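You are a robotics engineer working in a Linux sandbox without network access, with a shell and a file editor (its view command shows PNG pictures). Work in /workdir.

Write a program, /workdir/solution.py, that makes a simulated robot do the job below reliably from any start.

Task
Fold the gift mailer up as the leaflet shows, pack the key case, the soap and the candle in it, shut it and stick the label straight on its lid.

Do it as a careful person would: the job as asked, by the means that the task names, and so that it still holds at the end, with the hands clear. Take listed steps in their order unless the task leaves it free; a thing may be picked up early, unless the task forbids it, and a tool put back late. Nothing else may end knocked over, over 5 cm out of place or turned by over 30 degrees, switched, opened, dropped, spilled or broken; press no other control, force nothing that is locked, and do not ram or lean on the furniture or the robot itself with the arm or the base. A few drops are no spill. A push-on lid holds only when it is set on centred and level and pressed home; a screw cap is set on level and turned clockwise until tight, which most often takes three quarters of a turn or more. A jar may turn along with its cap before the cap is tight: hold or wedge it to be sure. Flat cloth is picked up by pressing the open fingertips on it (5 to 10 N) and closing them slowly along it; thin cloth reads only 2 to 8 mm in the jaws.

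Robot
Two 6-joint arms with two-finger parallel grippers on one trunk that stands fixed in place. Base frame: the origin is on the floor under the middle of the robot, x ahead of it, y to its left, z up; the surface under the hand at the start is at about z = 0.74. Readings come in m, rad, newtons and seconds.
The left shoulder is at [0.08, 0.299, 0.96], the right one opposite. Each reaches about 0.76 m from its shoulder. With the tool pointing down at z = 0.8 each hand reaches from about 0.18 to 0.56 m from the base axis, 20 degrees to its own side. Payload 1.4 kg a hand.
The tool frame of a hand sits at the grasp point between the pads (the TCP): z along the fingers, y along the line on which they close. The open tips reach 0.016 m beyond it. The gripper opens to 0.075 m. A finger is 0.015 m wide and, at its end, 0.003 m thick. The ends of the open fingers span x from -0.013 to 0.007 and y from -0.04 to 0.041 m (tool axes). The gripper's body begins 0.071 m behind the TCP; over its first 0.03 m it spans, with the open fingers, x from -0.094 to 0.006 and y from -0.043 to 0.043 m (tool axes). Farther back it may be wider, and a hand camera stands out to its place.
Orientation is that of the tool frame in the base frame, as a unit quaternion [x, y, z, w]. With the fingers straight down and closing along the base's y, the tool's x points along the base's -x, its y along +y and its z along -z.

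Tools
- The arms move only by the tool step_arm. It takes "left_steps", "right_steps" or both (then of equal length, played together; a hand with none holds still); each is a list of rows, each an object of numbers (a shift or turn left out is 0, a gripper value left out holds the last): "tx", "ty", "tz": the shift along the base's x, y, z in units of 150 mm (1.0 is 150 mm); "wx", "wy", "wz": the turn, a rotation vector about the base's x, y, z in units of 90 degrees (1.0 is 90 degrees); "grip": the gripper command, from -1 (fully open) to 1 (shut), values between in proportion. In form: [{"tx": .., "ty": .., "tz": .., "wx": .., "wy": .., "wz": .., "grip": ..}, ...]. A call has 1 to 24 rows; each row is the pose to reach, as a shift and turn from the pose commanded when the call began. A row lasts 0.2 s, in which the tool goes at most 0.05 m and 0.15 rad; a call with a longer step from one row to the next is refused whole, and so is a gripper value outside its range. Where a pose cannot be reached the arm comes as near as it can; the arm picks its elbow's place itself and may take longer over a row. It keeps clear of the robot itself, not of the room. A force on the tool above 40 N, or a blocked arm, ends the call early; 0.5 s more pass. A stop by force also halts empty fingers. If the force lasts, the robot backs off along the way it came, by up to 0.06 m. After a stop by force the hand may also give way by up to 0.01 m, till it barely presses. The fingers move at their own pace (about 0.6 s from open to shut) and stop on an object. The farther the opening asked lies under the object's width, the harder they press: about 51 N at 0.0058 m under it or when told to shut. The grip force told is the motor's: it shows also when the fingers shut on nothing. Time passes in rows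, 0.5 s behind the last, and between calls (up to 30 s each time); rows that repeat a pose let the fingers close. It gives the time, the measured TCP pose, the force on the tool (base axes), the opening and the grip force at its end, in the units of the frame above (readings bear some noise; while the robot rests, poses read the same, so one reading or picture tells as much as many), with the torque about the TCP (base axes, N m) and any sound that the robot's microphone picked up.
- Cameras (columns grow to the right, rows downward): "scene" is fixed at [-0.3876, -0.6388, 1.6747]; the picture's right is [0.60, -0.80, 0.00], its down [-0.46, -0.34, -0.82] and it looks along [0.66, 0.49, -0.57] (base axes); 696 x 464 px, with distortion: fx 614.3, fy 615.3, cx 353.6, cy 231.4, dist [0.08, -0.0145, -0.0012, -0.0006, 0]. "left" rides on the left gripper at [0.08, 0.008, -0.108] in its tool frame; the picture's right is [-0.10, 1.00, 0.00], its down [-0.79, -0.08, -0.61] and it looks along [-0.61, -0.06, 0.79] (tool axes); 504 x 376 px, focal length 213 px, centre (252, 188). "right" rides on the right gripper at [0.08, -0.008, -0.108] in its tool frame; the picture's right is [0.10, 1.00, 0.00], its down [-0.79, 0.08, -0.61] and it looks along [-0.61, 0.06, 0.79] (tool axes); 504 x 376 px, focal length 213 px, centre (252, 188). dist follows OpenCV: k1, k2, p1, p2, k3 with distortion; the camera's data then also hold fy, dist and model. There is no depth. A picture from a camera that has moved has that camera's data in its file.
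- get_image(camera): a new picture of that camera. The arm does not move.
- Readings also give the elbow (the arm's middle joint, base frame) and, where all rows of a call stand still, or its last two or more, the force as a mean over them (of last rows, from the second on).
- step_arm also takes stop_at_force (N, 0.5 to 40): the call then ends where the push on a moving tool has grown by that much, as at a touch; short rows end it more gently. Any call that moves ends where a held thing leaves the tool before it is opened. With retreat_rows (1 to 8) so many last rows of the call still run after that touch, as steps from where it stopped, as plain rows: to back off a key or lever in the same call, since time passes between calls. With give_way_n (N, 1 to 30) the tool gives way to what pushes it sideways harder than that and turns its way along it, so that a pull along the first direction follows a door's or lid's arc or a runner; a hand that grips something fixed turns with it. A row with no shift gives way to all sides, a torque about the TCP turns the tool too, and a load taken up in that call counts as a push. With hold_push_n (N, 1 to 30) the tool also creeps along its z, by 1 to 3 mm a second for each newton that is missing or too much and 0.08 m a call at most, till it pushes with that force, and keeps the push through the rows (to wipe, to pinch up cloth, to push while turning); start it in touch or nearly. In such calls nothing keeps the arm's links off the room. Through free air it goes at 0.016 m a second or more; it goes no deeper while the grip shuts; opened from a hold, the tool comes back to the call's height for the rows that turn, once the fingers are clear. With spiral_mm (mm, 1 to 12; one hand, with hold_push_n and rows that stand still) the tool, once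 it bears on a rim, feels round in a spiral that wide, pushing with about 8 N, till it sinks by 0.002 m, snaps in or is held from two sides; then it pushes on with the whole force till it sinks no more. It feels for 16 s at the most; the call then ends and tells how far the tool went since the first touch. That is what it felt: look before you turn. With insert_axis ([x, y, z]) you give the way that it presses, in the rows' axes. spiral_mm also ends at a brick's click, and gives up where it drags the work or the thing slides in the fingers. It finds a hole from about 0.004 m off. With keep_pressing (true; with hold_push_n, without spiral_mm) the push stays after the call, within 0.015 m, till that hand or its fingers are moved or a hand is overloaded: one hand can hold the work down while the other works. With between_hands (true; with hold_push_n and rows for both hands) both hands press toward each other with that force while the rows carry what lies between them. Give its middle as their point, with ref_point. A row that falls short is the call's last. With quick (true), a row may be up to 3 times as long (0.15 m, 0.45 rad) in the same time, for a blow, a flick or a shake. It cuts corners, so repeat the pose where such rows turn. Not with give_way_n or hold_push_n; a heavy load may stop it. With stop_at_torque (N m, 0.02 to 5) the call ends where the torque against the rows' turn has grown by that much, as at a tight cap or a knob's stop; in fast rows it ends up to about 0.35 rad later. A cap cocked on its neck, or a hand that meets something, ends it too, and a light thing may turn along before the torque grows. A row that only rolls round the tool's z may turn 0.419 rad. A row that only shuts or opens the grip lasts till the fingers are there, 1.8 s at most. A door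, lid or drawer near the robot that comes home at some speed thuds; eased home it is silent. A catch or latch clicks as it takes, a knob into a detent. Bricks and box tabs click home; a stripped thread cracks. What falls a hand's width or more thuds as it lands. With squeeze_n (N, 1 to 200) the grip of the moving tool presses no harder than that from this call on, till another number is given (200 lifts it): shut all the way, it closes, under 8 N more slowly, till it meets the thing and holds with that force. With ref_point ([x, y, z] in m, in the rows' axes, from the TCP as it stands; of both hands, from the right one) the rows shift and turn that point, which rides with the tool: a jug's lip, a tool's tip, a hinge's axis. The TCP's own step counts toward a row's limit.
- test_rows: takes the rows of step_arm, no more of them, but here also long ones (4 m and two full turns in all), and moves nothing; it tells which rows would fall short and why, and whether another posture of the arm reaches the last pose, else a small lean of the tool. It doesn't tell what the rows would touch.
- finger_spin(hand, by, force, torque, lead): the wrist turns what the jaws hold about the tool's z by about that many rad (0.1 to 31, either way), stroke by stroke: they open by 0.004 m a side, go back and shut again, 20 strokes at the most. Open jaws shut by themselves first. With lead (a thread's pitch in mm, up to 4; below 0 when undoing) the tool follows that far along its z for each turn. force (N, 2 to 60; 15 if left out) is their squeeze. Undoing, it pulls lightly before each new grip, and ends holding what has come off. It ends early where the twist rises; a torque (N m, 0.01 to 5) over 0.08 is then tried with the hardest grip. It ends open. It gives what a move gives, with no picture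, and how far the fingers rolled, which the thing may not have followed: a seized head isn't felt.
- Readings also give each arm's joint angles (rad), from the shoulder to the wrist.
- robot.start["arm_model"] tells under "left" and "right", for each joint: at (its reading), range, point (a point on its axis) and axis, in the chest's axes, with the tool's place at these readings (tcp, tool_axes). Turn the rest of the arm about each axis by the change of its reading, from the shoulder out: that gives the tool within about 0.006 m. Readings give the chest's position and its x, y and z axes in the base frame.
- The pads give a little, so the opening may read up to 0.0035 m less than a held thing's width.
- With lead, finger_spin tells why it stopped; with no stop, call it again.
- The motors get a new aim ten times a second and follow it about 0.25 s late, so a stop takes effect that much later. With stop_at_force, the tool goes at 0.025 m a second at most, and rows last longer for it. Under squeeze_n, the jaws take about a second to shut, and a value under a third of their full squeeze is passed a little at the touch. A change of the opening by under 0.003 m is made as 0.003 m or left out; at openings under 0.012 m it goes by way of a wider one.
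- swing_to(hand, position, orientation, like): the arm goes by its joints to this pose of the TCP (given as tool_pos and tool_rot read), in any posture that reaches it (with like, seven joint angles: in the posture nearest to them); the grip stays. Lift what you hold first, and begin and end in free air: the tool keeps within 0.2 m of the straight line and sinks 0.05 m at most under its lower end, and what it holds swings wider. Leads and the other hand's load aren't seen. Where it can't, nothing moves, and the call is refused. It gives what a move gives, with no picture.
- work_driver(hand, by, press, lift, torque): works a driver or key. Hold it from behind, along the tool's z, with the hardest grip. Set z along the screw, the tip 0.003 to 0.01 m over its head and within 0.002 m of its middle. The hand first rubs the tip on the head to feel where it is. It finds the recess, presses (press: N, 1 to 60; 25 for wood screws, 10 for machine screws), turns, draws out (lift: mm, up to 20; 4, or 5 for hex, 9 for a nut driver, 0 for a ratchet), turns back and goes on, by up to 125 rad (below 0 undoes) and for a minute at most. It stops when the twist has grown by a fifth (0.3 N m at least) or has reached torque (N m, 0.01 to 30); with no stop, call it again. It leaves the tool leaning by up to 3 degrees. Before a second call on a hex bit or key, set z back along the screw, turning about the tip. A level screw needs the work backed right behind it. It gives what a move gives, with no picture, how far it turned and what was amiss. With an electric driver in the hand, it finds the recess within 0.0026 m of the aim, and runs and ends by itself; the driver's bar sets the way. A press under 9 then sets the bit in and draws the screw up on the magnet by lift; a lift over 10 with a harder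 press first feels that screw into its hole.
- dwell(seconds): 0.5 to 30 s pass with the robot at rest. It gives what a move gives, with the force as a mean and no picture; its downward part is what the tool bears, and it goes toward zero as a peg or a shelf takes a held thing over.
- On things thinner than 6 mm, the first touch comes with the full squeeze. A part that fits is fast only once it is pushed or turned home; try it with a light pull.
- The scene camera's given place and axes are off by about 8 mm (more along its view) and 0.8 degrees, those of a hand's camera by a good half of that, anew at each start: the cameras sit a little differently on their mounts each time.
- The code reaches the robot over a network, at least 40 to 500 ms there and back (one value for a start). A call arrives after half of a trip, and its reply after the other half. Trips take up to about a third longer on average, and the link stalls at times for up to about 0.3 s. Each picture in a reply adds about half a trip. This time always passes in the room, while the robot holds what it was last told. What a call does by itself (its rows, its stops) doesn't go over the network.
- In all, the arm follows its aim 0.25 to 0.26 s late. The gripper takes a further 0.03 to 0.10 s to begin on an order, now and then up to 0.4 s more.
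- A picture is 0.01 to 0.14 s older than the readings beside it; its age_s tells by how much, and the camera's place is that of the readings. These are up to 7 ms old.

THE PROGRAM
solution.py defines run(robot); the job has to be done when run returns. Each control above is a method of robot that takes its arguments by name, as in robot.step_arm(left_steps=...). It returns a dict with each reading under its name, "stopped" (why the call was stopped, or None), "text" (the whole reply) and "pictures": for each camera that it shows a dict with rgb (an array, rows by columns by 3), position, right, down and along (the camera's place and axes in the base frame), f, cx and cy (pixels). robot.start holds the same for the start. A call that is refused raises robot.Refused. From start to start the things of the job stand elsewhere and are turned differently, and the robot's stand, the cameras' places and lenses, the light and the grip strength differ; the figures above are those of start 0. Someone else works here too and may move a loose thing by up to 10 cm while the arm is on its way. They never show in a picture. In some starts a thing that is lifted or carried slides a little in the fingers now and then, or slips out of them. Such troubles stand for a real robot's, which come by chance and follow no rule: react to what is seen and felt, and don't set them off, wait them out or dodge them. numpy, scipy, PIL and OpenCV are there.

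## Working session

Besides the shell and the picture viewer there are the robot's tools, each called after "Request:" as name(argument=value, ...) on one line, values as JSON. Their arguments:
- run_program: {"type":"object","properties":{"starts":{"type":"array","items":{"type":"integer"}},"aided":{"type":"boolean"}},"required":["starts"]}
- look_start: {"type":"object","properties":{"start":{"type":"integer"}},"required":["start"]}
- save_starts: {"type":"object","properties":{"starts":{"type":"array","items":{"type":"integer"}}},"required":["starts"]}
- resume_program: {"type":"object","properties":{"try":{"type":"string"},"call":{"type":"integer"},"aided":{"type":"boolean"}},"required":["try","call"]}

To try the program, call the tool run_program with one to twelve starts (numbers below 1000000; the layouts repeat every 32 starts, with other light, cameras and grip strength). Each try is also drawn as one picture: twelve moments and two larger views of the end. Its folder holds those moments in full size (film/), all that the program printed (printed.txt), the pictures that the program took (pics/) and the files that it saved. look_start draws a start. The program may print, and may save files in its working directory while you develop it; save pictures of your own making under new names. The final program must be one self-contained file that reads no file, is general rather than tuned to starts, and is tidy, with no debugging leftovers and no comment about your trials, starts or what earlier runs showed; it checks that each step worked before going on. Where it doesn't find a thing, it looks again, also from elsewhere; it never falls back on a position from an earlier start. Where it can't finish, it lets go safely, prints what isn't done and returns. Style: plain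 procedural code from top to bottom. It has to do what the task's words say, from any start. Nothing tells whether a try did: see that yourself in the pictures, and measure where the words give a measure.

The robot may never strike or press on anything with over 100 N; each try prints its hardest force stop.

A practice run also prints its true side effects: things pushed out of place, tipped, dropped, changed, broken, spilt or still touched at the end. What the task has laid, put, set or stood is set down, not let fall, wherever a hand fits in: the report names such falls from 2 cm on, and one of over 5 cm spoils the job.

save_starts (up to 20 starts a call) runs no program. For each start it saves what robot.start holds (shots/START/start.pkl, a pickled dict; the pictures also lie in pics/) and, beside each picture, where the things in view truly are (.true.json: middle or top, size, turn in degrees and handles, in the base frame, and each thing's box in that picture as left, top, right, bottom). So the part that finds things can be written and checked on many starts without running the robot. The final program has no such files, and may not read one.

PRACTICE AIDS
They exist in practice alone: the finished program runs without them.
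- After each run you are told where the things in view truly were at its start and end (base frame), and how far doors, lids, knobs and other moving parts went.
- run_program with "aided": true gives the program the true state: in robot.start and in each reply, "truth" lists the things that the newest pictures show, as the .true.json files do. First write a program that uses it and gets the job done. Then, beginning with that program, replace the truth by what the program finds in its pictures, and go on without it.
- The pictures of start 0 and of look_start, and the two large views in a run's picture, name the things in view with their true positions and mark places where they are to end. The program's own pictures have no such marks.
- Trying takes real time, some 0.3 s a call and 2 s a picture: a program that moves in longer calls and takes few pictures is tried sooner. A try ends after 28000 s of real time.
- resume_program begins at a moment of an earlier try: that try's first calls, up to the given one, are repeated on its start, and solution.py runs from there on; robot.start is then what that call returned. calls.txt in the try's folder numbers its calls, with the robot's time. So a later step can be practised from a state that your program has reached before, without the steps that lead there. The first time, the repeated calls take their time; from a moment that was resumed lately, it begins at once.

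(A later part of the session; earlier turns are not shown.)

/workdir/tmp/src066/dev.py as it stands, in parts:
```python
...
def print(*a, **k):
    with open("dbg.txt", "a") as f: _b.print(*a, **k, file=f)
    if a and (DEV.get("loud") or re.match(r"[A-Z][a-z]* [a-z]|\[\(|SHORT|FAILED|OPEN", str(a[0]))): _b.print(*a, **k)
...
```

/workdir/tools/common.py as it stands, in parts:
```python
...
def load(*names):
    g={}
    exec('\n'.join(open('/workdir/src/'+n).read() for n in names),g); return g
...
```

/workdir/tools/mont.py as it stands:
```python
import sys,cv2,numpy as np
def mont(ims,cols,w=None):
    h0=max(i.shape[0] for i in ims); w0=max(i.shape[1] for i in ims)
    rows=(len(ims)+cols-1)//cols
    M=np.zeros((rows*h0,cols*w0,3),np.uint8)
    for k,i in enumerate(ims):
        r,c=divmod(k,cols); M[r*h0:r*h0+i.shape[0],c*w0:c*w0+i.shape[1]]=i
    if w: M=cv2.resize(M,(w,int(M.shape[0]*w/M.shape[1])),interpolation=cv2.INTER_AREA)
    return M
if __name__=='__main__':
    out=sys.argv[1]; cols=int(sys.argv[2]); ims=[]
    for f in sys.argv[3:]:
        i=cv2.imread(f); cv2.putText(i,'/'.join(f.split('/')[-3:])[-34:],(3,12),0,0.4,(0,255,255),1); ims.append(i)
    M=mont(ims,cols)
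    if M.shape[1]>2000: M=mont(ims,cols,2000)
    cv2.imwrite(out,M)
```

```bash
cd /workdir && cat runs/066_start148/dbg.txt | cut -c1-400; echo ------; tail -12 runs/066_start154/dbg.txt | cut -c1-400; echo; grep -E "creased|P[0-9]" runs/066_start*/dbg.txt | sed 's/runs.066_start//; s/dbg.txt//' | cut -c1-260
```

```text
6 leaflet 0.764 edge 0.280 survey [?] 
label (0.41, -0.33, 6, 0) 0.38 -0.38
low 6 dz2 key 49 low 0 dz1 can 52 low False dz2 soa 45 is 0.40 0.00 -112 L 0 -198,47 20: lag21 is 0.38 -0.04 -95 miss 14 -3
flap 2.1 NOFIT 111 NOFIT 112 lifted [5 -4 -13|0 5 -1] 
wall 2.4 NOFIT 120 handed [2 -2 -2|-0 0 5] 
book [3 -3 -2|-3 0 -0] 
wing 2.1 <-1 146 36> creased [3 -4 -1|0 0 -0] ba=85 lbe=-28
laid [0 -1 1|0 1 0] fr=87 ba=76 rbe=-16/-19 li=-2/-6
MARK laid 153
<172> <172> 18@98 23@100 ears [2 -0 0|-0 0 -0] lfe=98 fr=87 ba=93/96 rbe=-16
<90 46 11 90 89?> P13.7/6<71 90 88> 8N P9.1/10HEARD click <80 90 88> 15N <94> 16N rolled [4 0 -0|1 -0 -0] fr=90 ba=89/94 lt=94/90 rbe=-16
MARK rolled 199
slid [2 -0 1|1 -0 -0] li=85/90 fr=89 ba=89/93 lbe=90 lo=90 lt=94/90
<172> <170> 21@98 21@98 ears [3 -0 0|0 -0 -0] lfe=90 li=85/90 fr=87 ba=89/92 lo=90 lt=94/90 rfe=98 rbe=96
STOP 226 stopped in row 4 (left hand):  <2 2 2 87 89> P0.0/39<1 87 89> 19N P0.0/10<1 87 89> 20N P0.0/29<1 87 89> 20N P0.0/9<1 87 89> 25N <1> 21N <1> NOFIT 297 NOFIT 298 OPEN [-174 91 0|-0 -0 -19] lfe=90 li=85/90 ri=1/90 ro=0/90 rt=1/90 fr=87 ba=89/92 rfe=97/90 rbe=96/90
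NOFIT 300 NOFIT 301 <0 1 1 87 89> P0.0/0<1 87 89> 19N P0.0/0<1 87 89> 22N P0.0/29<1 87 89> 20N P0.0/9<1 87 89> 24N <1> 15N <1> NOFIT 374 NOFIT 375 OPEN [-173 92 0|-0 -0 -19] lfe=90 li=85/90 ri=1/90 ro=0/90 rt=1/90 fr=87 ba=89/92 rfe=97/90 rbe=96/90
NOFIT 377 NOFIT 378 <0 1 1 87 89> P0.0/39<1 87 89> 19N P0.0/9<1 87 89> 26N P0.0/10<1 87 89> 20N P0.0/7<1 87 89> 24N <1> 21N <1> NOFIT 451 NOFIT 452 OPEN [-172 91 0|-0 -0 -19] lfe=90 li=85/90 ri=1/90 ro=0/90 rt=1/90 fr=87 ba=89/92 rfe=97/90 rbe=96/90
NOFIT 454 NOFIT 455 <0 1 1 87 89> P0.0/39<1 87 89> 24N P0.0/30<1 87 89> 24N P0.0/30<1 87 89> 18N P0.0/9<1 87 89> 19N <1> 20N <1> NOFIT 529 NOFIT 530 OPEN [-170 91 0|-0 -0 -19] lfe=90 li=85/90 ri=1/90 ro=0/90 rt=1/90 fr=87 ba=89/92 rfe=97/90 rbe=96/90
NOFIT 532 NOFIT 533 Stopped because the right wall springs open.  Not done: folding the mailer, packing the gifts, shutting the lid, sticking the label on.
[('fold_box', 1369), ('fold_side', 1319)] 533
------
<90 46 10 89 89?> STOP 245 stopped in row 9 (right hand): P11.2/4<70 89 89> 7N P9.0/20HEARD click <80 88 89> 21N <94> 16N rolled [-2 3 -0|1 0 -0] ba=89 li=86/90 lo=90 lt=94/90 fr=89 rfe=90 ri=85/90 rt=94/90
MARK rolled2 263
slid [0 1 0|1 0 -0] ba=89 li=86/90 lo=90 lt=94/90 fr=89 rfe=90 ri=85/90 rt=94/90
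low 3 dz1 key 48 packed True {tip 22 -2 -125 z11 tilt 0 box -3 3 -0} low 2 dz0 soa 45 packed True {tip 26 -8 -108 z28 tilt 0 box 2 1 0} low 3 dz-0 can 52 packed True {tip 24 -8 -89 z46 tilt 0 box 2 2 74} MARK packed 342
NOFIT 344 slid [-3 3 1|1 0 0] ba=89 li=86/90 lo=90 lt=93/90 fr=89 ro=90 ri=86/90 rt=93/89
<172 -2 89?> 5.3 pinched [2 6 -0|0 -0 -0] ba=90 lt=93 rw=172 fr=89 ro=90 ri=86/90 rt=93/89
<172 -2 90?> 6.0 MARK wings 371
<90 2 115> <42 115 103 103> <56 108 102 103> <64 107 102 103> <60 108> <92 88> shut [2 4 -0|-0 0 -0] lw=102 ba=91 li=92 tu=88 li=87 lo=90 lt=92 rw=103 fr=89 ro=90 ri=87 rt=92/89
MARK shut 409
turned 0.436 0.056 -61 [?] lw=102 ba=91 li=92 tu=88 li=87 lo=90 lt=92 rw=103 fr=89 rfe=90 ro=90 ri=87 rt=92/89
(55, 1, 0) [ 2. -1.] STOP 424 stopped in row 11 (right hand) Stopped because stopped in row 11 (right hand): the force on the tool passed its limit at 40 N (the readings are from after the stop); the commanded pose is now the measured one.  Not done: sticking the label on.
[('stick_label', 1854), ('take_label', 1764), ('go', 653), ('move', 649)] 424

128/:wing 2.0 <-0 97? 35> creased [-0 1 1|0 -0 0] lbe=-16
128/:<91 48 11 88 84> P12.8/5<69 88 84> 5N P8.7/44HEARD click <80 88 87> 12N <94> 20N rolled [-1 1 0|1 0 0] fr=88 lt=94/90 ba=88 rbe=-11
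128/:<90 46 11 88 89?> P12.9/5<70 88 89?> 4N P8.8/17<77 88 89?> 19N P8.8/23HEARD click <80 88 89?> 21N <94> 18N rolled [-1 1 1|1 -0 -0] fr=89 li=85/90 lo=90 lt=94/90 ri=85/90 ba=89 li=-3 rfe=90 rt=94/90
131/:wing 2.2 <0 99? 34> creased [-2 -1 0|-1 1 -1] fr=-4 ba=86 li=-3 lbe=-32
131/:<90 50 11 90 90?> STOP 170 stopped in row 10 (left hand): P9.2/8HEARD click <80 90 90> 12N <94> 17N rolled [0 -2 -0|1 -0 0] lt=94/90 fr=90/87 ba=90/94 rbe=-18/-30
131/:<90 47 10 89 90?> P10.7/4<69 89 90> 1N P8.9/31<72 89 90> 20N P8.9/29<77 89 90> 22N P8.9/29<79 89 90> 23N HEARD click <94> 19N rolled [-1 -1 0|1 0 0] li=85/90 lt=94/90 rfe=90 ri=85/90 ro=90 rt=94/90 fr=89 ba=90 li=-3 lo=90
134/:wing 2.1 <-4 97? 38> creased [0 -1 0|-0 0 0] fr=-3 lbe=-16
134/:<91 46 11 88 84> STOP 204 stopped in row 10 (left hand): P8.8/34<71 88 85> 19N P8.8/20<77 87 85> 20N P8.8/28<79 87 85> 23N P9.1/13HEARD click <80 86 85> 12N <95> 24N rolled [-1 -1 0|0 0 0] fr=88 lfe=89 li=85/90 ba=89 rbe=-11
134/:<90 43 11 88 89?> STOP 267 stopped in row 9 (right hand): P12.3/8<69 88 89?> 8N P9.5/7HEARD click <80 88 89?> 9N <94> 18N rolled [-0 -1 0|1 -0 0] fr=89 lfe=89 li=85/90 lo=90 lt=94/89 ba=89 li=-3 lbe=90 rfe=90
139/:wing 2.0 <2 96? 32> creased [2 5 1|-0 -0 0] lbe=-24
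139/:<91 44 11 87 87?> P12.9/6<70 87 87> 5N P10.2/5<80 87 87> 24N HEARD click P8.8/19<82 87 88> 0N <94> 16N rolled [-0 4 -0|1 0 1] lfe=90 li=85/90 fr=87 ba=89/94 rbe=-14
139/:<90 46 11 88 89?> P13.3/7<69 88 89?> 7N P10.5/5<74 88 89?> 24N P8.8/26<79 88 89?> 20N HEARD click P8.8/50<83 89 89?> 0N <94> 20N rolled [-0 5 1|2 0 0] lfe=89 li=86/90 ri=85/90 fr=89/86 ba=89 lo=90 lt=94/90 rfe=90 rt=94/90
140/:wing 2.1 <-3 98? 38> creased [2 2 3|-0 0 -0] li=-3 lbe=-22 fr=-3
140/:<91 48 11 90 86> P13.8/8<70 89 86> 9N P8.8/22<71 89 86> 20N P8.5/49HEARD click <80 89 86> 13N <94> 17N rolled [-1 4 -0|1 -0 1] ba=89/93 lt=94/90 rbe=-13/-22 fr=89
140/:<90 46 11 88 89?> STOP 372 stopped in row 9 (right hand): P13.0/6<70 88 89> 5N P9.0/19<78 88 89> 22N P9.0/26HEARD click <80 88 89> 10N <94> 16N rolled [-1 3 0|1 0 -0] ba=89 li=86/90 lo=90 lt=94/90 fr=89 ri=85/90 rt=94/90 rfe=90
145/:wing 2.3 <-5 98? 39> creased [-2 -3 0|-0 1 -1] fr=-3 lbe=-19
145/:<91 50 10 89 85> P13.3/8<69 89 86> 10N P8.7/32<79 89 86> 18N HEARD click P8.7/31<80 89 87> 0N <94> 18N NOFIT 219 rolled [2 -2 0|1 -0 0] fr=89 ba=88/92 rbe=-14 lt=94/90
145/:<91 46 10 89 89?> STOP 259 stopped in row 9 (right hand): P11.8/4<69 89 89> 6N P8.7/31<79 89 89> 26N HEARD click P8.7/31<80 89 89> -0N <94> 21N rolled [2 -2 0|0 -0 -1] fr=89 ba=89 lo=90 rfe=90 ri=85/90 rt=94/90 li=-3 li=86/90 lt=94/90
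146/:wing 2.0 <-2 97? 36> creased [-1 -2 -1|-1 0 -0] fr=-3 li=-3 lbe=-25
146/:<91 48 11 90 87?> STOP 178 stopped in row 10 (left hand): P11.4/4<69 90 87> 5N P9.0/18HEARD click <80 89 88> 21N <94> 20N rolled [2 -3 -0|1 -0 1] fr=89/86 ba=89/94 lt=94/90 rbe=-15
146/:<91 49 11 89 89?> HEARD click P9.4/8<81 89 89> -0N <95> 18N rolled [0 -3 -0|1 0 0] fr=89 rfe=90 ba=89 li=-3 li=86/90 lo=90 lt=94/90 ro=90 ri=85/90 rt=95/90
148/:wing 2.1 <-1 146 36> creased [3 -4 -1|0 0 -0] ba=85 lbe=-28
148/:<90 46 11 90 89?> P13.7/6<71 90 88> 8N P9.1/10HEARD click <80 90 88> 15N <94> 16N rolled [4 0 -0|1 -0 -0] fr=90 ba=89/94 lt=94/90 rbe=-16
148/:STOP 226 stopped in row 4 (left hand):  <2 2 2 87 89> P0.0/39<1 87 89> 19N P0.0/10<1 87 89> 20N P0.0/29<1 87 89> 20N P0.0/9<1 87 89> 25N <1> 21N <1> NOFIT 297 NOFIT 298 OPEN [-174 91 0|-0 -0 -19] lfe=90 li=85/90 ri=1/90 ro=0/90 rt=1/90 fr=87 ba=89/92 rfe=
148/:NOFIT 300 NOFIT 301 <0 1 1 87 89> P0.0/0<1 87 89> 19N P0.0/0<1 87 89> 22N P0.0/29<1 87 89> 20N P0.0/9<1 87 89> 24N <1> 15N <1> NOFIT 374 NOFIT 375 OPEN [-173 92 0|-0 -0 -19] lfe=90 li=85/90 ri=1/90 ro=0/90 rt=1/90 fr=87 ba=89/92 rfe=97/90 rbe=96/90
148/:NOFIT 377 NOFIT 378 <0 1 1 87 89> P0.0/39<1 87 89> 19N P0.0/9<1 87 89> 26N P0.0/10<1 87 89> 20N P0.0/7<1 87 89> 24N <1> 21N <1> NOFIT 451 NOFIT 452 OPEN [-172 91 0|-0 -0 -19] lfe=90 li=85/90 ri=1/90 ro=0/90 rt=1/90 fr=87 ba=89/92 rfe=97/90 rbe=96/90
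148/:NOFIT 454 NOFIT 455 <0 1 1 87 89> P0.0/39<1 87 89> 24N P0.0/30<1 87 89> 24N P0.0/30<1 87 89> 18N P0.0/9<1 87 89> 19N <1> 20N <1> NOFIT 529 NOFIT 530 OPEN [-170 91 0|-0 -0 -19] lfe=90 li=85/90 ri=1/90 ro=0/90 rt=1/90 fr=87 ba=89/92 rfe=97/90 rbe=96/90
154/:wing 2.1 <-0 96? 34> creased [3 0 1|-0 1 -1] li=-3 lbe=-23
154/:<91 46 11 90 87?> STOP 194 stopped in row 9 (left hand):  P9.3/6HEARD click <80 89 88> 11N <94> 15N rolled [2 2 -0|1 -0 -0] ba=89/93 lt=94/90 rbe=-14/-30 fr=90
154/:<90 46 10 89 89?> STOP 245 stopped in row 9 (right hand): P11.2/4<70 89 89> 7N P9.0/20HEARD click <80 88 89> 21N <94> 16N rolled [-2 3 -0|1 0 -0] ba=89 li=86/90 lo=90 lt=94/90 fr=89 rfe=90 ri=85/90 rt=94/90
155/:wing 2.2 <-2 97? 34> creased [-3 0 -1|-0 0 0] lbe=-25 li=-2
155/:<91 45 11 89 87?> STOP 177 stopped in row 9 (left hand):  P9.2/31<75 88 87> 25N P8.9/29<80 88 87> 19N HEARD click P8.9/28<81 88 88> 0N <94> 23N rolled [-1 -4 -0|1 -0 0] rbe=-15 fr=88 ba=89/94 lfe=90
155/:<91 49 11 89 89?> STOP 238 stopped in row 9 (right hand): P9.2/7HEARD click <80 89 89?> 9N <94> 19N rolled [-2 -3 0|1 -0 -0] rfe=90 ri=85/90 fr=89/86 ba=89/92 lfe=90 li=85/90 lo=90 lt=94/90
157/:wing 2.0 <0 96? 33> creased [-5 -3 -4|-0 -0 -0] li=-2/-6 lbe=-28
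157/:<90 44 11 88 88?> STOP 224 stopped in row 10 (left hand): P10.3/6<77 88 88> 24N HEARD click P8.8/32<81 88 88> 0N <95> 21N rolled [-2 -8 0|1 0 0] li=85/90 ba=89/95 li=1/-5 lt=95/90 rbe=-16/-25 fr=88
157/:<90 46 11 88 89?> STOP 278 stopped in row 10 (right hand) P12.5/7<69 88 89?> 8N P9.0/20HEARD click <80 88 89?> 20N <94> 19N rolled [-3 -8 -0|1 -0 -1] li=85/90 ba=89/93 li=-3 lbe=90 lo=90 lt=94/90 fr=89 ri=85/90 rfe=90
159/:wing 2.1 <-2 146 38> creased [1 -3 1|1 0 -1] fr=-3 lbe=-17/-28 li=-2
159/:<91 46 11 90 85> P12.7/6<70 89 86> 6N P8.8/17HEARD click <80 89 87> 18N <94> 22N rolled [1 0 -0|1 -0 0] lo=90 lt=94/90 fr=90 ba=89/92 rbe=-11/-30
159/:<90 44 11 89 89?> STOP 237 stopped in row 8 (right hand): P9.4/9HEARD click <80 89 89> 10N <94> 20N rolled [1 -0 -0|1 -0 -0] li=86/90 lo=90 lt=94/90 fr=89 ba=89 rfe=90 rt=94/90 ri=85/90
```

View /workdir/runs/066_start148/film.png

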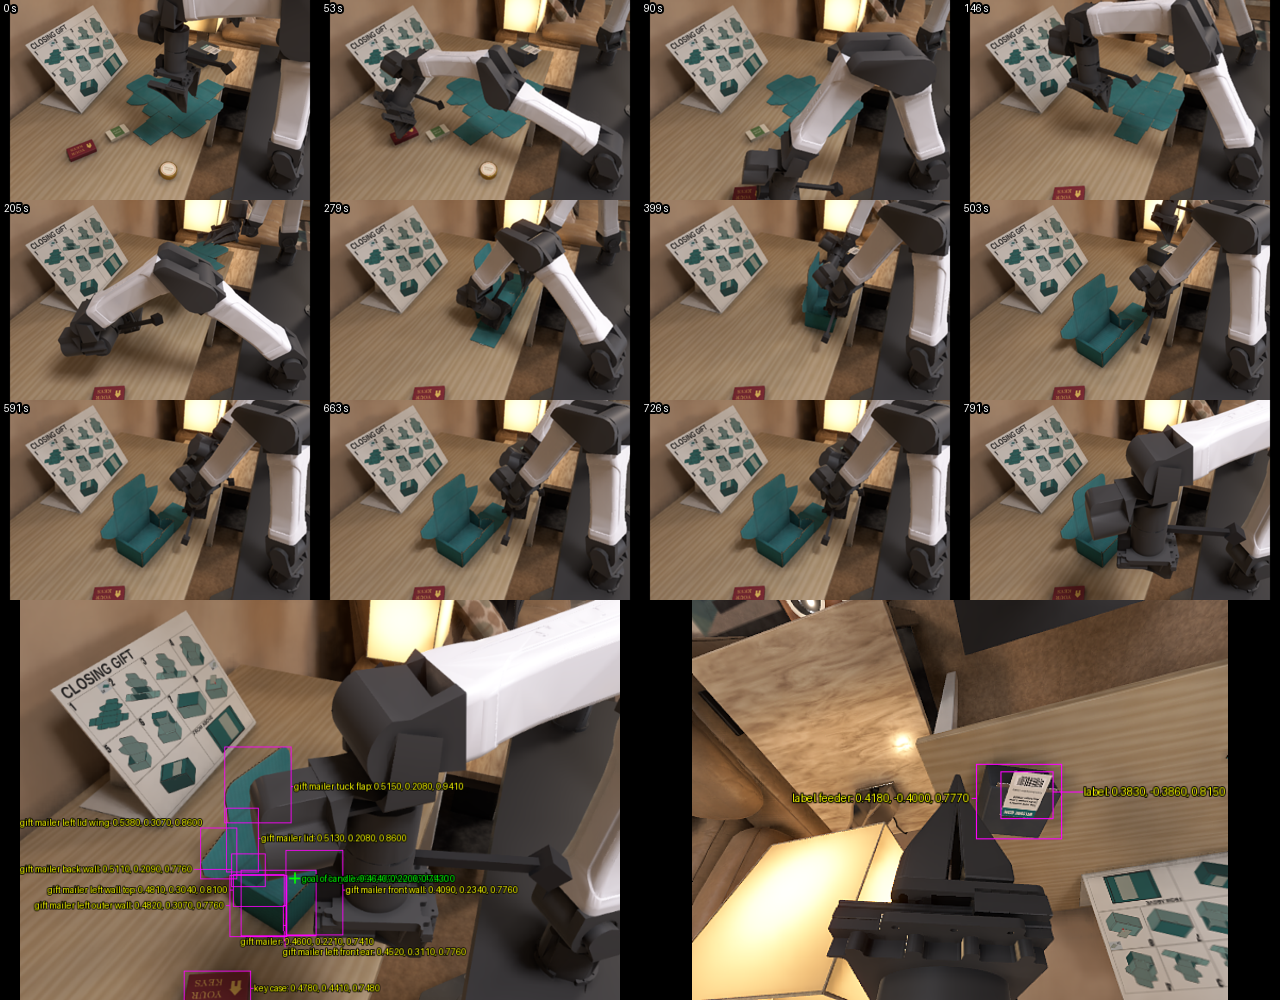

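```bash
cd /workdir && cat > tmp/s15.py <<'E'
import pickle,sys,glob,numpy as np
np.set_printoptions(precision=3,suppress=True,linewidth=200)
run=sys.argv[1]; a,b=int(sys.argv[2]),int(sys.argv[3])
LOG,M,n0=pickle.load(open(f'runs/{run}/log.pkl','rb'))
for i in range(a,b+1):
    n,r,cam,f=LOG[i-1-n0]
    print(i,n,cam or '',round(r['time'],1),'L',np.array(r['left_tool_pos']),round(r['left_opening']*1000,1),r['left_grip_force'],np.array(r['left_wrist_force']),'R',np.array(r['right_tool_pos']),round(r['right_opening']*1000,1),np.array(r['right_wrist_force']),r['stopped'] or '', r.get('heard',''))
    for t in r.get('truth',[]):
        if t['name'] in sys.argv[4:]: print('     ',t['name'],np.array(t['centre']),t.get('yaw'),t.get('tilt'),t.get('now'))
E
python3 tmp/s15.py 066_start148 222 230 "gift mailer" "gift mailer front wall"; python3 tmp/s15.py 066_start154 418 427 label "label feeder"; python3 - <<'E'
import pickle,glob,collections
c=collections.Counter()
for f in sorted(glob.glob('/workdir/runs/06[56]_start*/log.pkl')):
    LOG,M,n0=pickle.load(open(f,'rb'))
    for i,(n,r,cam,_) in enumerate(LOG):
        if r.get('stopped'): print(f[14:26],i+1,r['stopped'][:110], round(r['left_opening']*1000,1), round(r['right_opening']*1000,1))
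E
```

```text
222 step_arm  410.9 L [0.322 0.089 0.806] 2.7 51.4 [-0.1  0.5  2.4] R [ 0.361 -0.197  0.956] 0.0 [ 0.2 -1.3 -2.4]  
      gift mailer [0.386 0.036 0.742] -85.0 0 None
      gift mailer front wall [0.332 0.031 0.776] None None 86.6
418 step_arm  729.5 L [0.321 0.254 0.957] 75.0 0.0 [-0.6 -0.7 -0.6] R [ 0.462 -0.365  0.901] 74.8 [ 0.3 -0.2  1.7]  
      label [ 0.463 -0.405  0.815] -86.0 0 None
      label feeder [ 0.501 -0.402  0.777] -86.0 0 None
065_start101 162 stopped in row 7 (left hand): the held thing left the tool; the commanded pose is now the measured one 14.0 2.4
065_start101 230 stopped in row 2 (right hand): the held thing left the tool; the commanded pose is now the measured one 2.4 8.8
065_start101 237 stopped in row 2 (right hand): the held thing left the tool; the commanded pose is now the measured one 2.4 8.8
065_start102 70 stopped in row 3 (left hand): the held thing left the tool; the commanded pose is now the measured one 33.3 75.0
065_start107 177 stopped in row 7 (left hand): the held thing left the tool; the commanded pose is now the measured one 13.7 2.6
065_start107 189 stopped in row 2 (left hand): the held thing left the tool; the commanded pose is now the measured one 8.8 2.6
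065_start107 252 stopped in row 7 (left hand): the held thing left the tool; the commanded pose is now the measured one 15.2 2.6
065_start107 315 stopped in row 8 (right hand): the held thing left the tool; the commanded pose is now the measured one 2.6 13.8
065_start109 178 stopped in row 7 (left hand): the held thing left the tool; the commanded pose is now the measured one 14.0 2.7
065_start109 197 stopped in row 2 (left hand): the held thing left the tool; the commanded pose is now the measured one 8.6 2.7
065_start109 320 stopped in row 2 (right hand): the held thing left the tool; the commanded pose is now the measured one 2.3 8.6
065_start113 60 stopped in row 9 (left hand): the held thing left the tool; the commanded pose is now the measured one 36.3 75.1
065_start113 198 stopped in row 8 (left hand): the held thing left the tool; the commanded pose is now the measured one 12.9 2.6
065_start113 295 stopped in row 7 (right hand): the held thing left the tool; the commanded pose is now the measured one 2.6 12.9
065_start114 172 stopped in row 7 (left hand): the held thing left the tool; the commanded pose is now the measured one 12.2 2.5
065_start114 193 stopped in row 2 (left hand): the held thing left the tool; the commanded pose is now the measured one 8.5 2.5
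065_start114 308 stopped in row 8 (left hand): the held thing left the tool; the commanded pose is now the measured one 30.6 2.5
065_start114 321 stopped in row 2 (left hand): the held thing left the tool; the commanded pose is now the measured one 12.4 2.5
065_start114 340 stopped in row 2 (left hand): the held thing left the tool; the commanded pose is now the measured one 8.3 2.5
065_start115 188 stopped in row 7 (left hand): the held thing left the tool; the commanded pose is now the measured one 14.0 2.5
065_start115 205 stopped in row 2 (left hand): the held thing left the tool; the commanded pose is now the measured one 8.8 2.5
065_start115 256 stopped in row 8 (left hand): the held thing left the tool; the commanded pose is now the measured one 12.5 2.5
065_start122 201 stopped in row 8 (left hand): the held thing left the tool; the commanded pose is now the measured one 14.4 2.7
065_start122 223 stopped in row 2 (left hand): the held thing left the tool; the commanded pose is now the measured one 8.7 2.7
065_start122 283 stopped in row 2 (left hand): the held thing left the tool; the commanded pose is now the measured one 8.7 2.7
065_start122 285 stopped in row 2 (left hand): the held thing left the tool; the commanded pose is now the measured one 8.7 2.7
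065_start122 364 stopped in row 2 (left hand): the held thing left the tool; the commanded pose is now the measured one 8.4 2.7
065_start123 181 stopped in row 8 (left hand): the held thing left the tool; the commanded pose is now the measured one 14.3 2.6
065_start123 194 stopped in row 2 (left hand): the held thing left the tool; the commanded pose is now the measured one 8.7 2.6
065_start123 270 stopped in row 2 (left hand): the held thing left the tool; the commanded pose is now the measured one 8.7 2.6
065_start123 333 stopped in row 2 (left hand): the held thing left the tool; the commanded pose is now the measured one 8.3 2.6
065_start124 161 stopped in row 7 (left hand): the held thing left the tool; the commanded pose is now the measured one 12.9 2.5
065_start126 175 stopped in row 8 (left hand): the held thing left the tool; the commanded pose is now the measured one 12.4 2.4
065_start127 179 stopped in row 6 (left hand): the held thing left the tool; the commanded pose is now the measured one 12.1 2.7
065_start127 190 stopped in row 2 (left hand): the held thing left the tool; the commanded pose is now the measured one 8.5 2.6
065_start127 260 stopped in row 6 (right hand): the held thing left the tool; the commanded pose is now the measured one 2.6 13.1
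066_start131 170 stopped in row 10 (left hand): the held thing left the tool; the commanded pose is now the measured one 12.9 2.6
066_start134 204 stopped in row 10 (left hand): the held thing left the tool; the commanded pose is now the measured one 12.9 2.4
066_start134 267 stopped in row 9 (right hand): the held thing left the tool; the commanded pose is now the measured one 2.4 12.3
066_start140 372 stopped in row 9 (right hand): the held thing left the tool; the commanded pose is now the measured one 2.6 13.0
066_start145 259 stopped in row 9 (right hand): the held thing left the tool; the commanded pose is now the measured one 2.7 12.5
066_start146 178 stopped in row 10 (left hand): the held thing left the tool; the commanded pose is now the measured one 12.0 2.6
066_start148 226 stopped in row 4 (left hand): the held thing left the tool; the commanded pose is now the measured one 0.0 0.0
066_start154 194 stopped in row 9 (left hand): the held thing left the tool; the commanded pose is now the measured one 13.0 2.5
066_start154 245 stopped in row 9 (right hand): the held thing left the tool; the commanded pose is now the measured one 2.5 11.2
066_start154 424 stopped in row 11 (right hand): the force on the tool passed its limit at 40 N (the readings are from after th 75.0 0.1
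066_start155 177 stopped in row 9 (left hand): the held thing left the tool; the commanded pose is now the measured one 12.6 2.6
066_start155 238 stopped in row 9 (right hand): the held thing left the tool; the commanded pose is now the measured one 2.6 12.9
066_start157 224 stopped in row 10 (left hand): the held thing left the tool; the commanded pose is now the measured one 12.6 2.5
066_start157 278 stopped in row 10 (right hand): the held thing left the tool; the commanded pose is now the measured one 2.5 12.6
066_start157 358 stopped in row 6 (left hand): the held thing left the tool; the commanded pose is now the measured one 43.2 28.1
066_start159 237 stopped in row 8 (right hand): the held thing left the tool; the commanded pose is now the measured one 2.6 11.2Traceback (most recent call last):
  File "/workdir/tmp/s15.py", line 7, in <module>
    print(i,n,cam or '',round(r['time'],1),'L',np.array(r['left_tool_pos']),round(r['left_opening']*1000,1),r['left_grip_force'],np.array(r['left_wrist_force']),'R',np.array(r['right_tool_pos']),round(r['right_opening']*1000,1),np.array(r['right_wrist_force']),r['stopped'] or '', r.get('heard',''))
                              ~^^^^^^^^
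KeyError: 'time'
Traceback (most recent call last):
  File "/workdir/tmp/s15.py", line 7, in <module>
    print(i,n,cam or '',round(r['time'],1),'L',np.array(r['left_tool_pos']),round(r['left_opening']*1000,1),r['left_grip_force'],np.array(r['left_wrist_force']),'R',np.array(r['right_tool_pos']),round(r['right_opening']*1000,1),np.array(r['right_wrist_force']),r['stopped'] or '', r.get('heard',''))
                              ~^^^^^^^^
KeyError: 'time'
```

```bash
cd /workdir && sed -i "s/^    print(i,n,cam/    if 'time' not in r: print(i,n,cam); continue\n    print(i,n,cam/" tmp/s15.py; python3 tmp/s15.py 066_start148 222 229 "gift mailer" "gift mailer front wall"; python3 tmp/s15.py 066_start154 420 427 label; python3 - <<'E'
import pickle
LOG,M,n0=pickle.load(open('/workdir/runs/066_start148/log.pkl','rb'))
print(LOG[225][1]['text'])
E
python3 tools/pics.py 066_start154 3 1 - c424 2>&1 | tail -3; ls runs/066_start154/film runs/066_start154/pics | tail -30
```

```text
222 step_arm  410.9 L [0.322 0.089 0.806] 2.7 51.4 [-0.1  0.5  2.4] R [ 0.361 -0.197  0.956] 0.0 [ 0.2 -1.3 -2.4]  
      gift mailer [0.386 0.036 0.742] -85.0 0 None
      gift mailer front wall [0.332 0.031 0.776] None None 86.6
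223 get_image scene
224 get_image right
225 step_arm  414.3 L [0.382 0.097 0.912] 2.7 51.2 [-0.7 -0.2 -1.5] R [ 0.447 -0.237  0.836] 0.0 [-2.8  2.1  1.3]  
      gift mailer [0.443 0.041 0.847] -85.0 0 None
      gift mailer front wall [0.39  0.036 0.881] None None 87.1
226 step_arm  416.1 L [0.382 0.098 0.912] 0.0 36.9 [ 0.2 -0.7 -0.6] R [ 0.444 -0.176  0.832] 0.0 [ 1.  -0.3 -1.3] stopped in row 4 (left hand): the held thing left the tool; the commanded pose is now the measured one 
      gift mailer [0.446 0.048 0.764] -86.0 15 None
      gift mailer front wall [0.392 0.052 0.797] None None 87.1
227 step_arm  417.1 L [0.381 0.098 0.911] 0.0 37.3 [ 0.6 -0.5  0.5] R [ 0.445 -0.176  0.832] 0.0 [-0.6 -0.5 -0.6]  
      gift mailer [0.446 0.048 0.764] -86.0 15 None
      gift mailer front wall [0.392 0.053 0.797] None None 87.1
228 step_arm  421.2 L [0.328 0.088 0.809] 0.0 37.3 [ 1.7 -1.1 -1.2] R [ 0.392 -0.16   0.821] 0.0 [ 1.1  0.3 -0.8]  
      gift mailer [0.432 0.069 0.761] -95.0 13 None
      gift mailer front wall [0.379 0.081 0.794] None None 87.1
229 step_arm  422.1 L [0.325 0.088 0.81 ] 0.0 37.5 [ 0.5 -1.2 -0.2] R [ 0.392 -0.16   0.821] 0.0 [ 0.2  0.  -1.4]  
      gift mailer [0.432 0.069 0.76 ] -95.0 12 None
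      gift mailer front wall [0.379 0.081 0.794] None None 87.1
420 step_arm  732.6 L [0.321 0.254 0.957] 75.0 0.0 [ 0.6  0.9 -0.9] R [ 0.419 -0.41   0.829] 38.9 [-0.6  0.5  2.1]  
      label [ 0.463 -0.405  0.815] -86.0 0 None
421 step_arm  733.5 L [0.321 0.254 0.957] 75.0 0.0 [ 0.2 -0.2 -0.3] R [ 0.417 -0.41   0.828] 38.9 [ 1.4  0.8 -1.5]  
      label [ 0.463 -0.405  0.815] -86.0 0 None
422 step_arm  734.4 L [0.321 0.254 0.957] 75.0 0.1 [ 0.5  0.7 -0.3] R [ 0.418 -0.408  0.83 ] 38.9 [-2.6  0.1 -0.3]  
      label [ 0.463 -0.405  0.815] -86.0 0 None
423 step_arm  737.2 L [0.321 0.254 0.957] 75.0 0.1 [-0.1 -0.1  0.1] R [ 0.435 -0.408  0.84 ] 38.9 [-0.7 -0.3 -0.5]  
      label [ 0.464 -0.405  0.821] -86.0 0 None
424 step_arm  740.0 L [0.321 0.254 0.957] 75.0 0.0 [-0.8  0.1 -0.5] R [ 0.431 -0.41   0.84 ] 0.1 [-3.  -1.6  4.7] stopped in row 11 (right hand): the force on the tool passed its limit at 40 N (the readings are from after the stop); the commanded pose is now the measured one 
      label [ 0.469 -0.405  0.828] -86.0 0 None
425 step_arm  742.1 L [0.23  0.454 0.991] 75.0 0.2 [-1.8 -1.7 -1.6] R [ 0.43  -0.41   0.839] 0.1 [-0.5 -0.6  0.7]  
      label [ 0.469 -0.405  0.827] -86.0 0 None
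426 step_arm  744.0 L [0.23  0.454 0.991] 75.0 0.1 [ 0.3 -0.2  0.8] R [ 0.405 -0.411  0.974] 0.1 [ 0.2  1.2 -2.1]  
      label [ 0.429 -0.407  0.936] -86.0 57 None
427 step_arm  747.8 L [0.23  0.454 0.991] 75.0 0.0 [ 0.1 -0.4 -0.3] R [ 0.223 -0.449  0.996] 0.1 [-2.1  1.6 -1.6]  
      label [ 0.225 -0.45   0.949] 160.0 91 None
time: 416.1
left_tool_pos: [0.3816, 0.0981, 0.912]
left_tool_rot: [0.621, 0.693, -0.232, 0.283]
left_wrist_force: [0.2, -0.7, -0.6]
left_moment: [0.1, 0.04, 0.03]
left_opening: 0.0
left_grip_force: 36.9
left_joint angles: [0.379, 0.166, 0.0, 2.009, 0.525, 0.942, -0.939]
left_elbow: [0.119, 0.2759, 1.2199]
right_tool_pos: [0.4441, -0.1764, 0.8322]
right_tool_rot: [0.017, 0.908, 0.406, 0.103]
right_wrist_force: [1.0, -0.3, -1.3]
right_moment: [0.02, 0.0, -0.02]
right_opening: 0.0
right_grip_force: 39.5
right_joint angles: [-0.009, 0.625, 0.0, 1.852, 0.377, 0.745, 0.157]
right_elbow: [0.2341, -0.3011, 1.1742]
right joints allow a turn about the tool's z of: [1.92, -2.269]
chest position: [-0.0002, 0.0, 0.96]
chest axes: [[1.0, 0.0, 0.0], [0.0, 1.0, 0.0], [0.0, 0.0, 1.0]]
stopped in row 4 (left hand): the held thing left the tool; the commanded pose is now the measured one
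    if sys.argv[5:]: ims=[by[k] if k[0]=='c' else ims[int(k)] for k in sys.argv[5:]]
                          ~~^^^
KeyError: 'c424'
363_right.json
363_right.png
378_scene.json
378_scene.png
379_right.json
379_right.png
387_scene.json
387_scene.png
388_right.json
388_right.png
397_scene.json
397_scene.png
398_left.json
398_left.png
442_left.json
442_left.png
443_right.json
443_right.png
444_left.json
444_left.png
445_right.json
445_right.png
452_scene.json
452_scene.png
453_left.json
453_left.png
454_right.json
454_right.png
456_right.json
456_right.png
```

```bash
cd /workdir && python3 - <<'E'
import pickle,glob,collections,re
for f in sorted(glob.glob('/workdir/runs/0[4-6]*_start*/log.pkl')):
    try: LOG,M,n0=pickle.load(open(f,'rb'))
    except Exception as e: continue
    out=[]
    prev=None
    for i,(n,r,cam,_) in enumerate(LOG):
        if 'time' not in r: continue
        st=r.get('stopped')
        if st:
            h='left' if 'left hand' in st else 'right'
            if 'left the tool' in st:
                po=prev[h+'_opening']*1000 if prev else -1
                if po<5 or po>42 and prev[h+'_grip_force']>10: out.append('%d:%s %.1f->%.1f z%.2f t%.0f'%(i+1+n0,h[0],po,r[h+'_opening']*1000,r[h+'_tool_pos'][2],r['time']))
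            elif 'force' in st: out.append('%d:%s FORCE'%(i+1+n0,h[0]))
        prev=r
    if out: print(f[14:26].rstrip('/l'),out,{k:v[0] for k,v in M.items()} if any('FORCE' in o or re.search(r' \d\.\d->',o) for o in out) else '')
E
```

```text
049_start9 ['239:l FORCE'] {'wing1': 208, 'wing2': 220, 'vee': 227}
055_start16 ['24:r FORCE'] {'seen': 20}
055_start7 ['23:r FORCE'] {'seen': 20}
055_start9 ['23:r FORCE'] {'seen': 20}
057_start9 ['349:r FORCE'] {}
060_start29 ['28:l 47.4->32.4 z0.79 t62'] 
061_start1 ['150:l FORCE'] {'parked': 50}
061_start16 ['76:l FORCE'] {'parked': 65}
061_start29 ['164:l FORCE'] {'parked': 55}
061_start7 ['164:l FORCE'] {'parked': 56}
063_start34 ['30:l 52.3->5.1 z0.79 t56'] 
063_start37 ['294:l 47.3->0.0 z0.95 t476'] 
064_start83 ['26:l FORCE'] {}
064_start87 ['327:l 47.3->21.8 z0.83 t640'] 
065_start102 ['70:l 47.4->33.3 z0.80 t102'] 
065_start113 ['60:l 52.2->36.3 z0.79 t111'] 
066_start148 ['226:l 2.7->0.0 z0.91 t416'] {'laid': 153, 'rolled': 199}
066_start154 ['424:r FORCE'] {'laid': 165, 'rolled': 209, 'rolled2': 263, 'packed': 342, 'wings': 371, 'shut': 409}
066_start157 ['358:l 52.2->43.2 z0.83 t639'] 
```

```bash
cd /workdir && grep -hE "pinch \(|seen " runs/06[456]_start*/dbg.txt | cut -c1-220 | sed 's/array//g; s/np.float64//g'; python3 tmp/s15.py 066_start146 405 418 label | cut -c1-30,75-200
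```

```text
(55, 1, 0) [3. 2.] pinch (([ 2., -7., 12.]), 0, 0, [0.815, 0.84]) [ -1. -22.  10.] [ 3. -0.  1.]
hover 0.75 [-1.  4.  1.] seen 1 2 end (([-6., -8., -1.]), -1, 3, [0.808, 0.812]) [ 150. -165.  129.] [ 0.  0. -0.]
(55, 1, 0) [ 0. -1.] pinch (([ 0.,  7., 13.]), 0, 1, [0.815, 0.84]) [ -2. -22.  10.] [ 2. -3.  1.]
hover 0.80 [-1.  4.  0.] seen 3 2 end (([ 4.,  2., -2.]), 0, 3, [0.808, 0.812]) [ 156. -163.  127.] [-0. -0.  0.]
(55, 1, 0) [4. 0.] pinch (([-4., -1.,  9.]), 1, 0, [0.815, 0.833]) [  3. -30.   6.] [-4.  3.  9.]
hover 0.77 [-4. 10.  2.] seen 2 2 end (([-3., -1., -1.]), 0, 3, [0.808, 0.812]) [ 144. -173.  128.] [ 0. -1.  0.]
(55, 1, 0) [1. 3.] pinch (([-1.,  3., 12.]), 0, 0, [0.815, 0.84]) [  0. -23.   8.] [2. 0. 1.]
hover 0.77 [-0.  4.  2.] seen 1 2 end (([ 1., -1., -1.]), -1, 3, [0.808, 0.812]) [ 149. -167.  127.] [-0.  0. -0.]
(55, 1, 0) [1. 1.] pinch (([-3.,  4., 12.]), 0, 0, [0.815, 0.84]) [ -0. -23.   8.] [ 1. -0.  0.]
hover 0.77 [-5.  3.  2.] seen 2 2 end (([ 3.,  3., -2.]), -1, 3, [0.808, 0.812]) [ 155. -164.  128.] [1. 0. 0.]
(55, 1, 0) [1. 1.] pinch (([ 1.,  5., 12.]), 0, 0, [0.815, 0.84]) [  1. -24.   9.] [2. 1. 2.]
NOFIT 367 hover 0.78 [2. 7. 1.] NOFIT 394 seen 2 2 end (([-1., -0., -1.]), -1, 3, [0.808, 0.812]) [ 143. -173.  127.] [0. 1. 1.]
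(55, 1, 0) [-0. -4.] pinch (([-1.,  9., 12.]), 0, 0, [0.815, 0.839]) [  0. -23.   9.] [-0. -1.  3.]
hover 0.85 [-6.  1.  0.] seen 3 1 end (([ 4.,  5., -2.]), 0, 3, [0.808, 0.812]) [ 148. -172.  128.] [ 0.  1. -0.]
(55, -1, 0) [-1.  0.] pinch (([ 0., 12., 12.]), 1, 0, [0.815, 0.839]) [  1. -23.   8.] [ 1. -2.  2.]
NOFIT 432 hover 0.79 [1. 3. 0.] seen 1 0 end (([-1.,  7., -1.]), 1, 3, [0.808, 0.812]) [ 147. -169.  128.] [-0.  1. -0.]
(55, 1, 0) [-1.  4.] pinch (([-2.,  9., 12.]), 0, 0, [0.815, 0.84]) [  0. -22.   8.] [ 3. -0. -0.]
hover 0.78 [-5.  4.  2.] seen 1 2 end (([-0.,  0., -1.]), -1, 3, [0.808, 0.812]) [ 160. -160.  125.] [ 1. -1. -2.]
(72, 1, -15) [3. 2.] pinch (([-2.,  9., 14.]), 0, 0, [0.815, 0.844]) [ -0. -20.   9.] [ 3. -1. -0.]
hover 0.80 [-1.  1.  0.] seen 3 1 end (([ 3.,  3., -1.]), 0, 3, [0.809, 0.812]) [ 155. -163.  129.] [ 0.  0. -0.]
(55, 1, 0) [-1.  3.] pinch (([-7.,  6., 12.]), 0, 0, [0.815, 0.84]) [ -0. -23.   8.] [ 2. -0.  2.]
hover 0.75 [0. 4. 0.] seen 2 0 end (([-0.,  3., -1.]), 0, 3, [0.808, 0.812]) [ 137. -179.  127.] [1. 1. 0.]
(55, 1, 0) [-1.  1.] pinch (([ 1.,  6., 13.]), 0, 1, [0.815, 0.84]) [ -2. -23.  10.] [3. 0. 1.]
hover 0.76 [-3.  5.  2.] seen 3 2 end (([ 5.,  2., -2.]), -2, 3, [0.808, 0.812]) [ 155. -159.  129.] [ 1. -0. -0.]
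(55, 1, 0) [1. 3.] pinch (([ 2.,  6., 12.]), -1, 0, [0.815, 0.84]) [ -2. -21.  10.] [ 2. -1.  1.]
hover 0.71 [1. 8. 0.] seen 1 2 end (([ 2., -0., -1.]), -1, 3, [0.808, 0.812]) [ 142. -171.  129.] [ 0.  1. -1.]
(55, -1, 0) [-1.  4.] pinch (([ 1.,  3., 12.]), -1, 0, [0.815, 0.839]) [ -2. -24.  11.] [-1. -1.  5.]
hover 0.86 [-1.  8.  0.] seen 2 1 end (([ 1., -0., -0.]), 0, 3, [0.809, 0.812]) [ 159. -158.  129.] [-0.  0.  0.]
(55, 1, 0) [-2. -1.] pinch (([ 3.,  4., 12.]), -1, 0, [0.815, 0.84]) [ -0. -24.   9.] [ 1. -1.  3.]
hover 0.74 [-1.  6.  0.] seen 1 1 end (([ 1., -2., -1.]), 0, 3, [0.808, 0.812]) [ 150. -165.  126.] [-0.  0.  0.]
(55, 1, 0) [ 3. -3.] pinch (([-4.,  4.,  8.]), 0, 0, [0.815, 0.831]) [  2. -31.   5.] [-4.  1.  8.]
NOFIT 437 hover 0.79 [-6. 11.  1.] seen 3 2 end (([-2.,  1., -2.]), 0, 3, [0.808, 0.812]) [ 161. -159.  128.] [ 0.  0. -0.]
<90 3 115> <44 115 103 104> <58 115 103 104> <64 113 103 103> <40 106> HEARD thud, thud NOFIT 434 NOFIT 434 NOFIT 434 NOFIT 434 Stopped because the mailer is not to be seen as it should be.  Not done: shutting the lid, s
(55, -1, 0) [-3. -0.] pinch (([ 2.,  8., 12.]), 0, 0, [0.815, 0.84]) [  2. -23.  11.] [-1.  1.  4.]
hover 0.84 [2. 8. 1.] seen 1 1 end (([-1.,  2., -1.]), 0, 3, [0.808, 0.812]) [ 151. -168.  128.] [-1.  0.  0.]
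(55, -1, 0) [0. 1.] pinch (([-2.,  5., 12.]), 1, 0, [0.815, 0.839]) [ -1. -24.  11.] [ 1. -1.  4.]
hover 0.81 [1. 9. 0.] seen 1 1 end (([-1., -1., -1.]), 0, 3, [0.808, 0.812]) [ 140. -176.  129.] [-0. -1. -0.]
(72, 1, -15) [3. 2.] pinch (([-1., 10., 14.]), 1, 0, [0.815, 0.843]) [ -0. -19.   8.] [ 3. -1.  4.]
hover 0.79 [2. 1. 0.] seen 1 1 end (([ 0.,  1., -2.]), 0, 3, [0.808, 0.812]) [ 155. -162.  126.] [ 1.  0. -0.]
(55, 1, 0) [-1.  3.] pinch (([-4., 11., 12.]), 0, 0, [0.815, 0.84]) [ -1. -23.  11.] [3. 0. 3.]
hover 0.75 [-3.  6.  0.] seen 2 2 end (([ 4.,  7., -1.]), -1, 3, [0.808, 0.812]) [ 157. -160.  129.] [-0.  0. -0.]
(55, 1, 0) [2. 0.] pinch (([-5., 10., 12.]), -1, 0, [0.815, 0.84]) [  0. -23.   9.] [1. 0. 2.]
hover 0.76 [-3.  5.  1.] seen 2 2 end (([ 2.,  5., -2.]), 0, 3, [0.808, 0.812]) [ 168. -147.  128.] [-0.  0.  0.]
(55, 1, 0) [1. 3.] pinch (([ 1.,  2., 12.]), -1, 0, [0.815, 0.84]) [  0. -23.   9.] [ 3. -1. -0.]
hover 0.72 [1. 4. 0.] seen 2 1 end (([-0., -1., -1.]), 0, 3, [0.808, 0.812]) [ 161. -157.  127.] [ 1. -1.  0.]
(55, 1, 0) [-2.  0.] pinch (([-1.,  6., 12.]), 1, 0, [0.815, 0.84]) [  1. -23.   9.] [ 3. -0.  1.]
hover 0.78 [-1.  5.  1.] seen 1 2 end (([ 0., -2., -1.]), 0, 3, [0.808, 0.812]) [ 145. -172.  128.] [-0.  1. -0.]
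(55, 1, 0) [3. 2.] pinch (([-4.,  5., 12.]), 1, 0, [0.815, 0.84]) [ -0. -23.   9.] [-0. -0.  3.]
hover 0.75 [-4.  6.  1.] seen 0 2 end (([-2., -1., -1.]), -1, 3, [0.808, 0.812]) [ 154. -164.  127.] [0. 0. 1.]
(55, -1, 0) [-2.  3.] pinch (([-5.,  0., 12.]), 1, 0, [0.815, 0.84]) [ -1. -23.   9.] [3. 1. 2.]
NOFIT 472 hover 0.87 [0. 4. 0.] seen 3 0 end (([-1., -3., -2.]), 1, 3, [0.808, 0.812]) [ 149. -171.  128.] [1. 1. 0.]
(55, -1, 0) [-1.  9.] pinch (([ 0.,  1., 12.]), -1, 0, [0.815, 0.839]) [ -1. -24.  11.] [-1. -1.  5.]
hover 0.83 [2. 8. 0.] seen 3 1 end (([ 2., -1., -2.]), 0, 3, [0.808, 0.812]) [ 174. -143.  128.] [ 0. -0.  0.]
405 step_arm  800.2 L [0.499 094 0.023 0.931] 0.2 [0.3 1.1 1.9]  
      label [0.426 0.038 0.902
406 step_arm  801.7 L [0.498 02  0.04  0.872] 0.2 [-1.5 -1.8  1.3]  
      label [0.452 0.054 0.844
407 step_arm  802.7 L [0.498 019 0.04  0.872] 0.2 [ 1.2  3.  -1.4]  
      label [0.452 0.053 0.844
408 step_arm  803.8 L [0.498 00.038 0.872] 0.2 [ 0.6  0.9 -1.5]  
      label [0.451 0.052 0.843
409 get_image left
410 step_arm  805.6 L [0.498 015 0.036 0.867] 0.2 [ 0.6 -0.3  1.9]  
      label [0.45  0.048 0.838
411 step_arm  810.3 L [0.498 003 0.03  0.826] 0.2 [-0.6 -0.6  1.8]  
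      label [0.443 0.045 0.817
412 step_arm  811.3 L [0.498 004 0.03  0.825] 0.2 [-1.4 -0.7  2.6]  
      label [0.444 0.046 0.817
413 step_arm  812.4 L [0.498 00.03  0.825] 0.2 [0.6 1.  1.8]  
      label [0.444 0.046 0.817
414 step_arm  813.8 L [0.464 004 0.03  0.825] 0.2 [ 0.1 -0.1  2.4]  
      label [0.444 0.046 0.817
415 step_arm  815.5 L [0.465 004 0.03  0.825] 0.2 [0.4 0.5 2.1]  
      label [0.444 0.046 0.817
416 step_arm  816.5 L [0.465 004 0.03  0.825] 0.2 [0.3 0.1 2.1]  
      label [0.444 0.046 0.817
417 step_arm  817.9 L [0.449 004 0.03  0.825] 0.2 [ 0.  -0.1  2.4]  
      label [0.444 0.046 0.817
418 step_arm  819.0 L [0.449 00.03  0.825] 0.2 [-0.3  1.   2. ]  
      label [0.444 0.046 0.817
```

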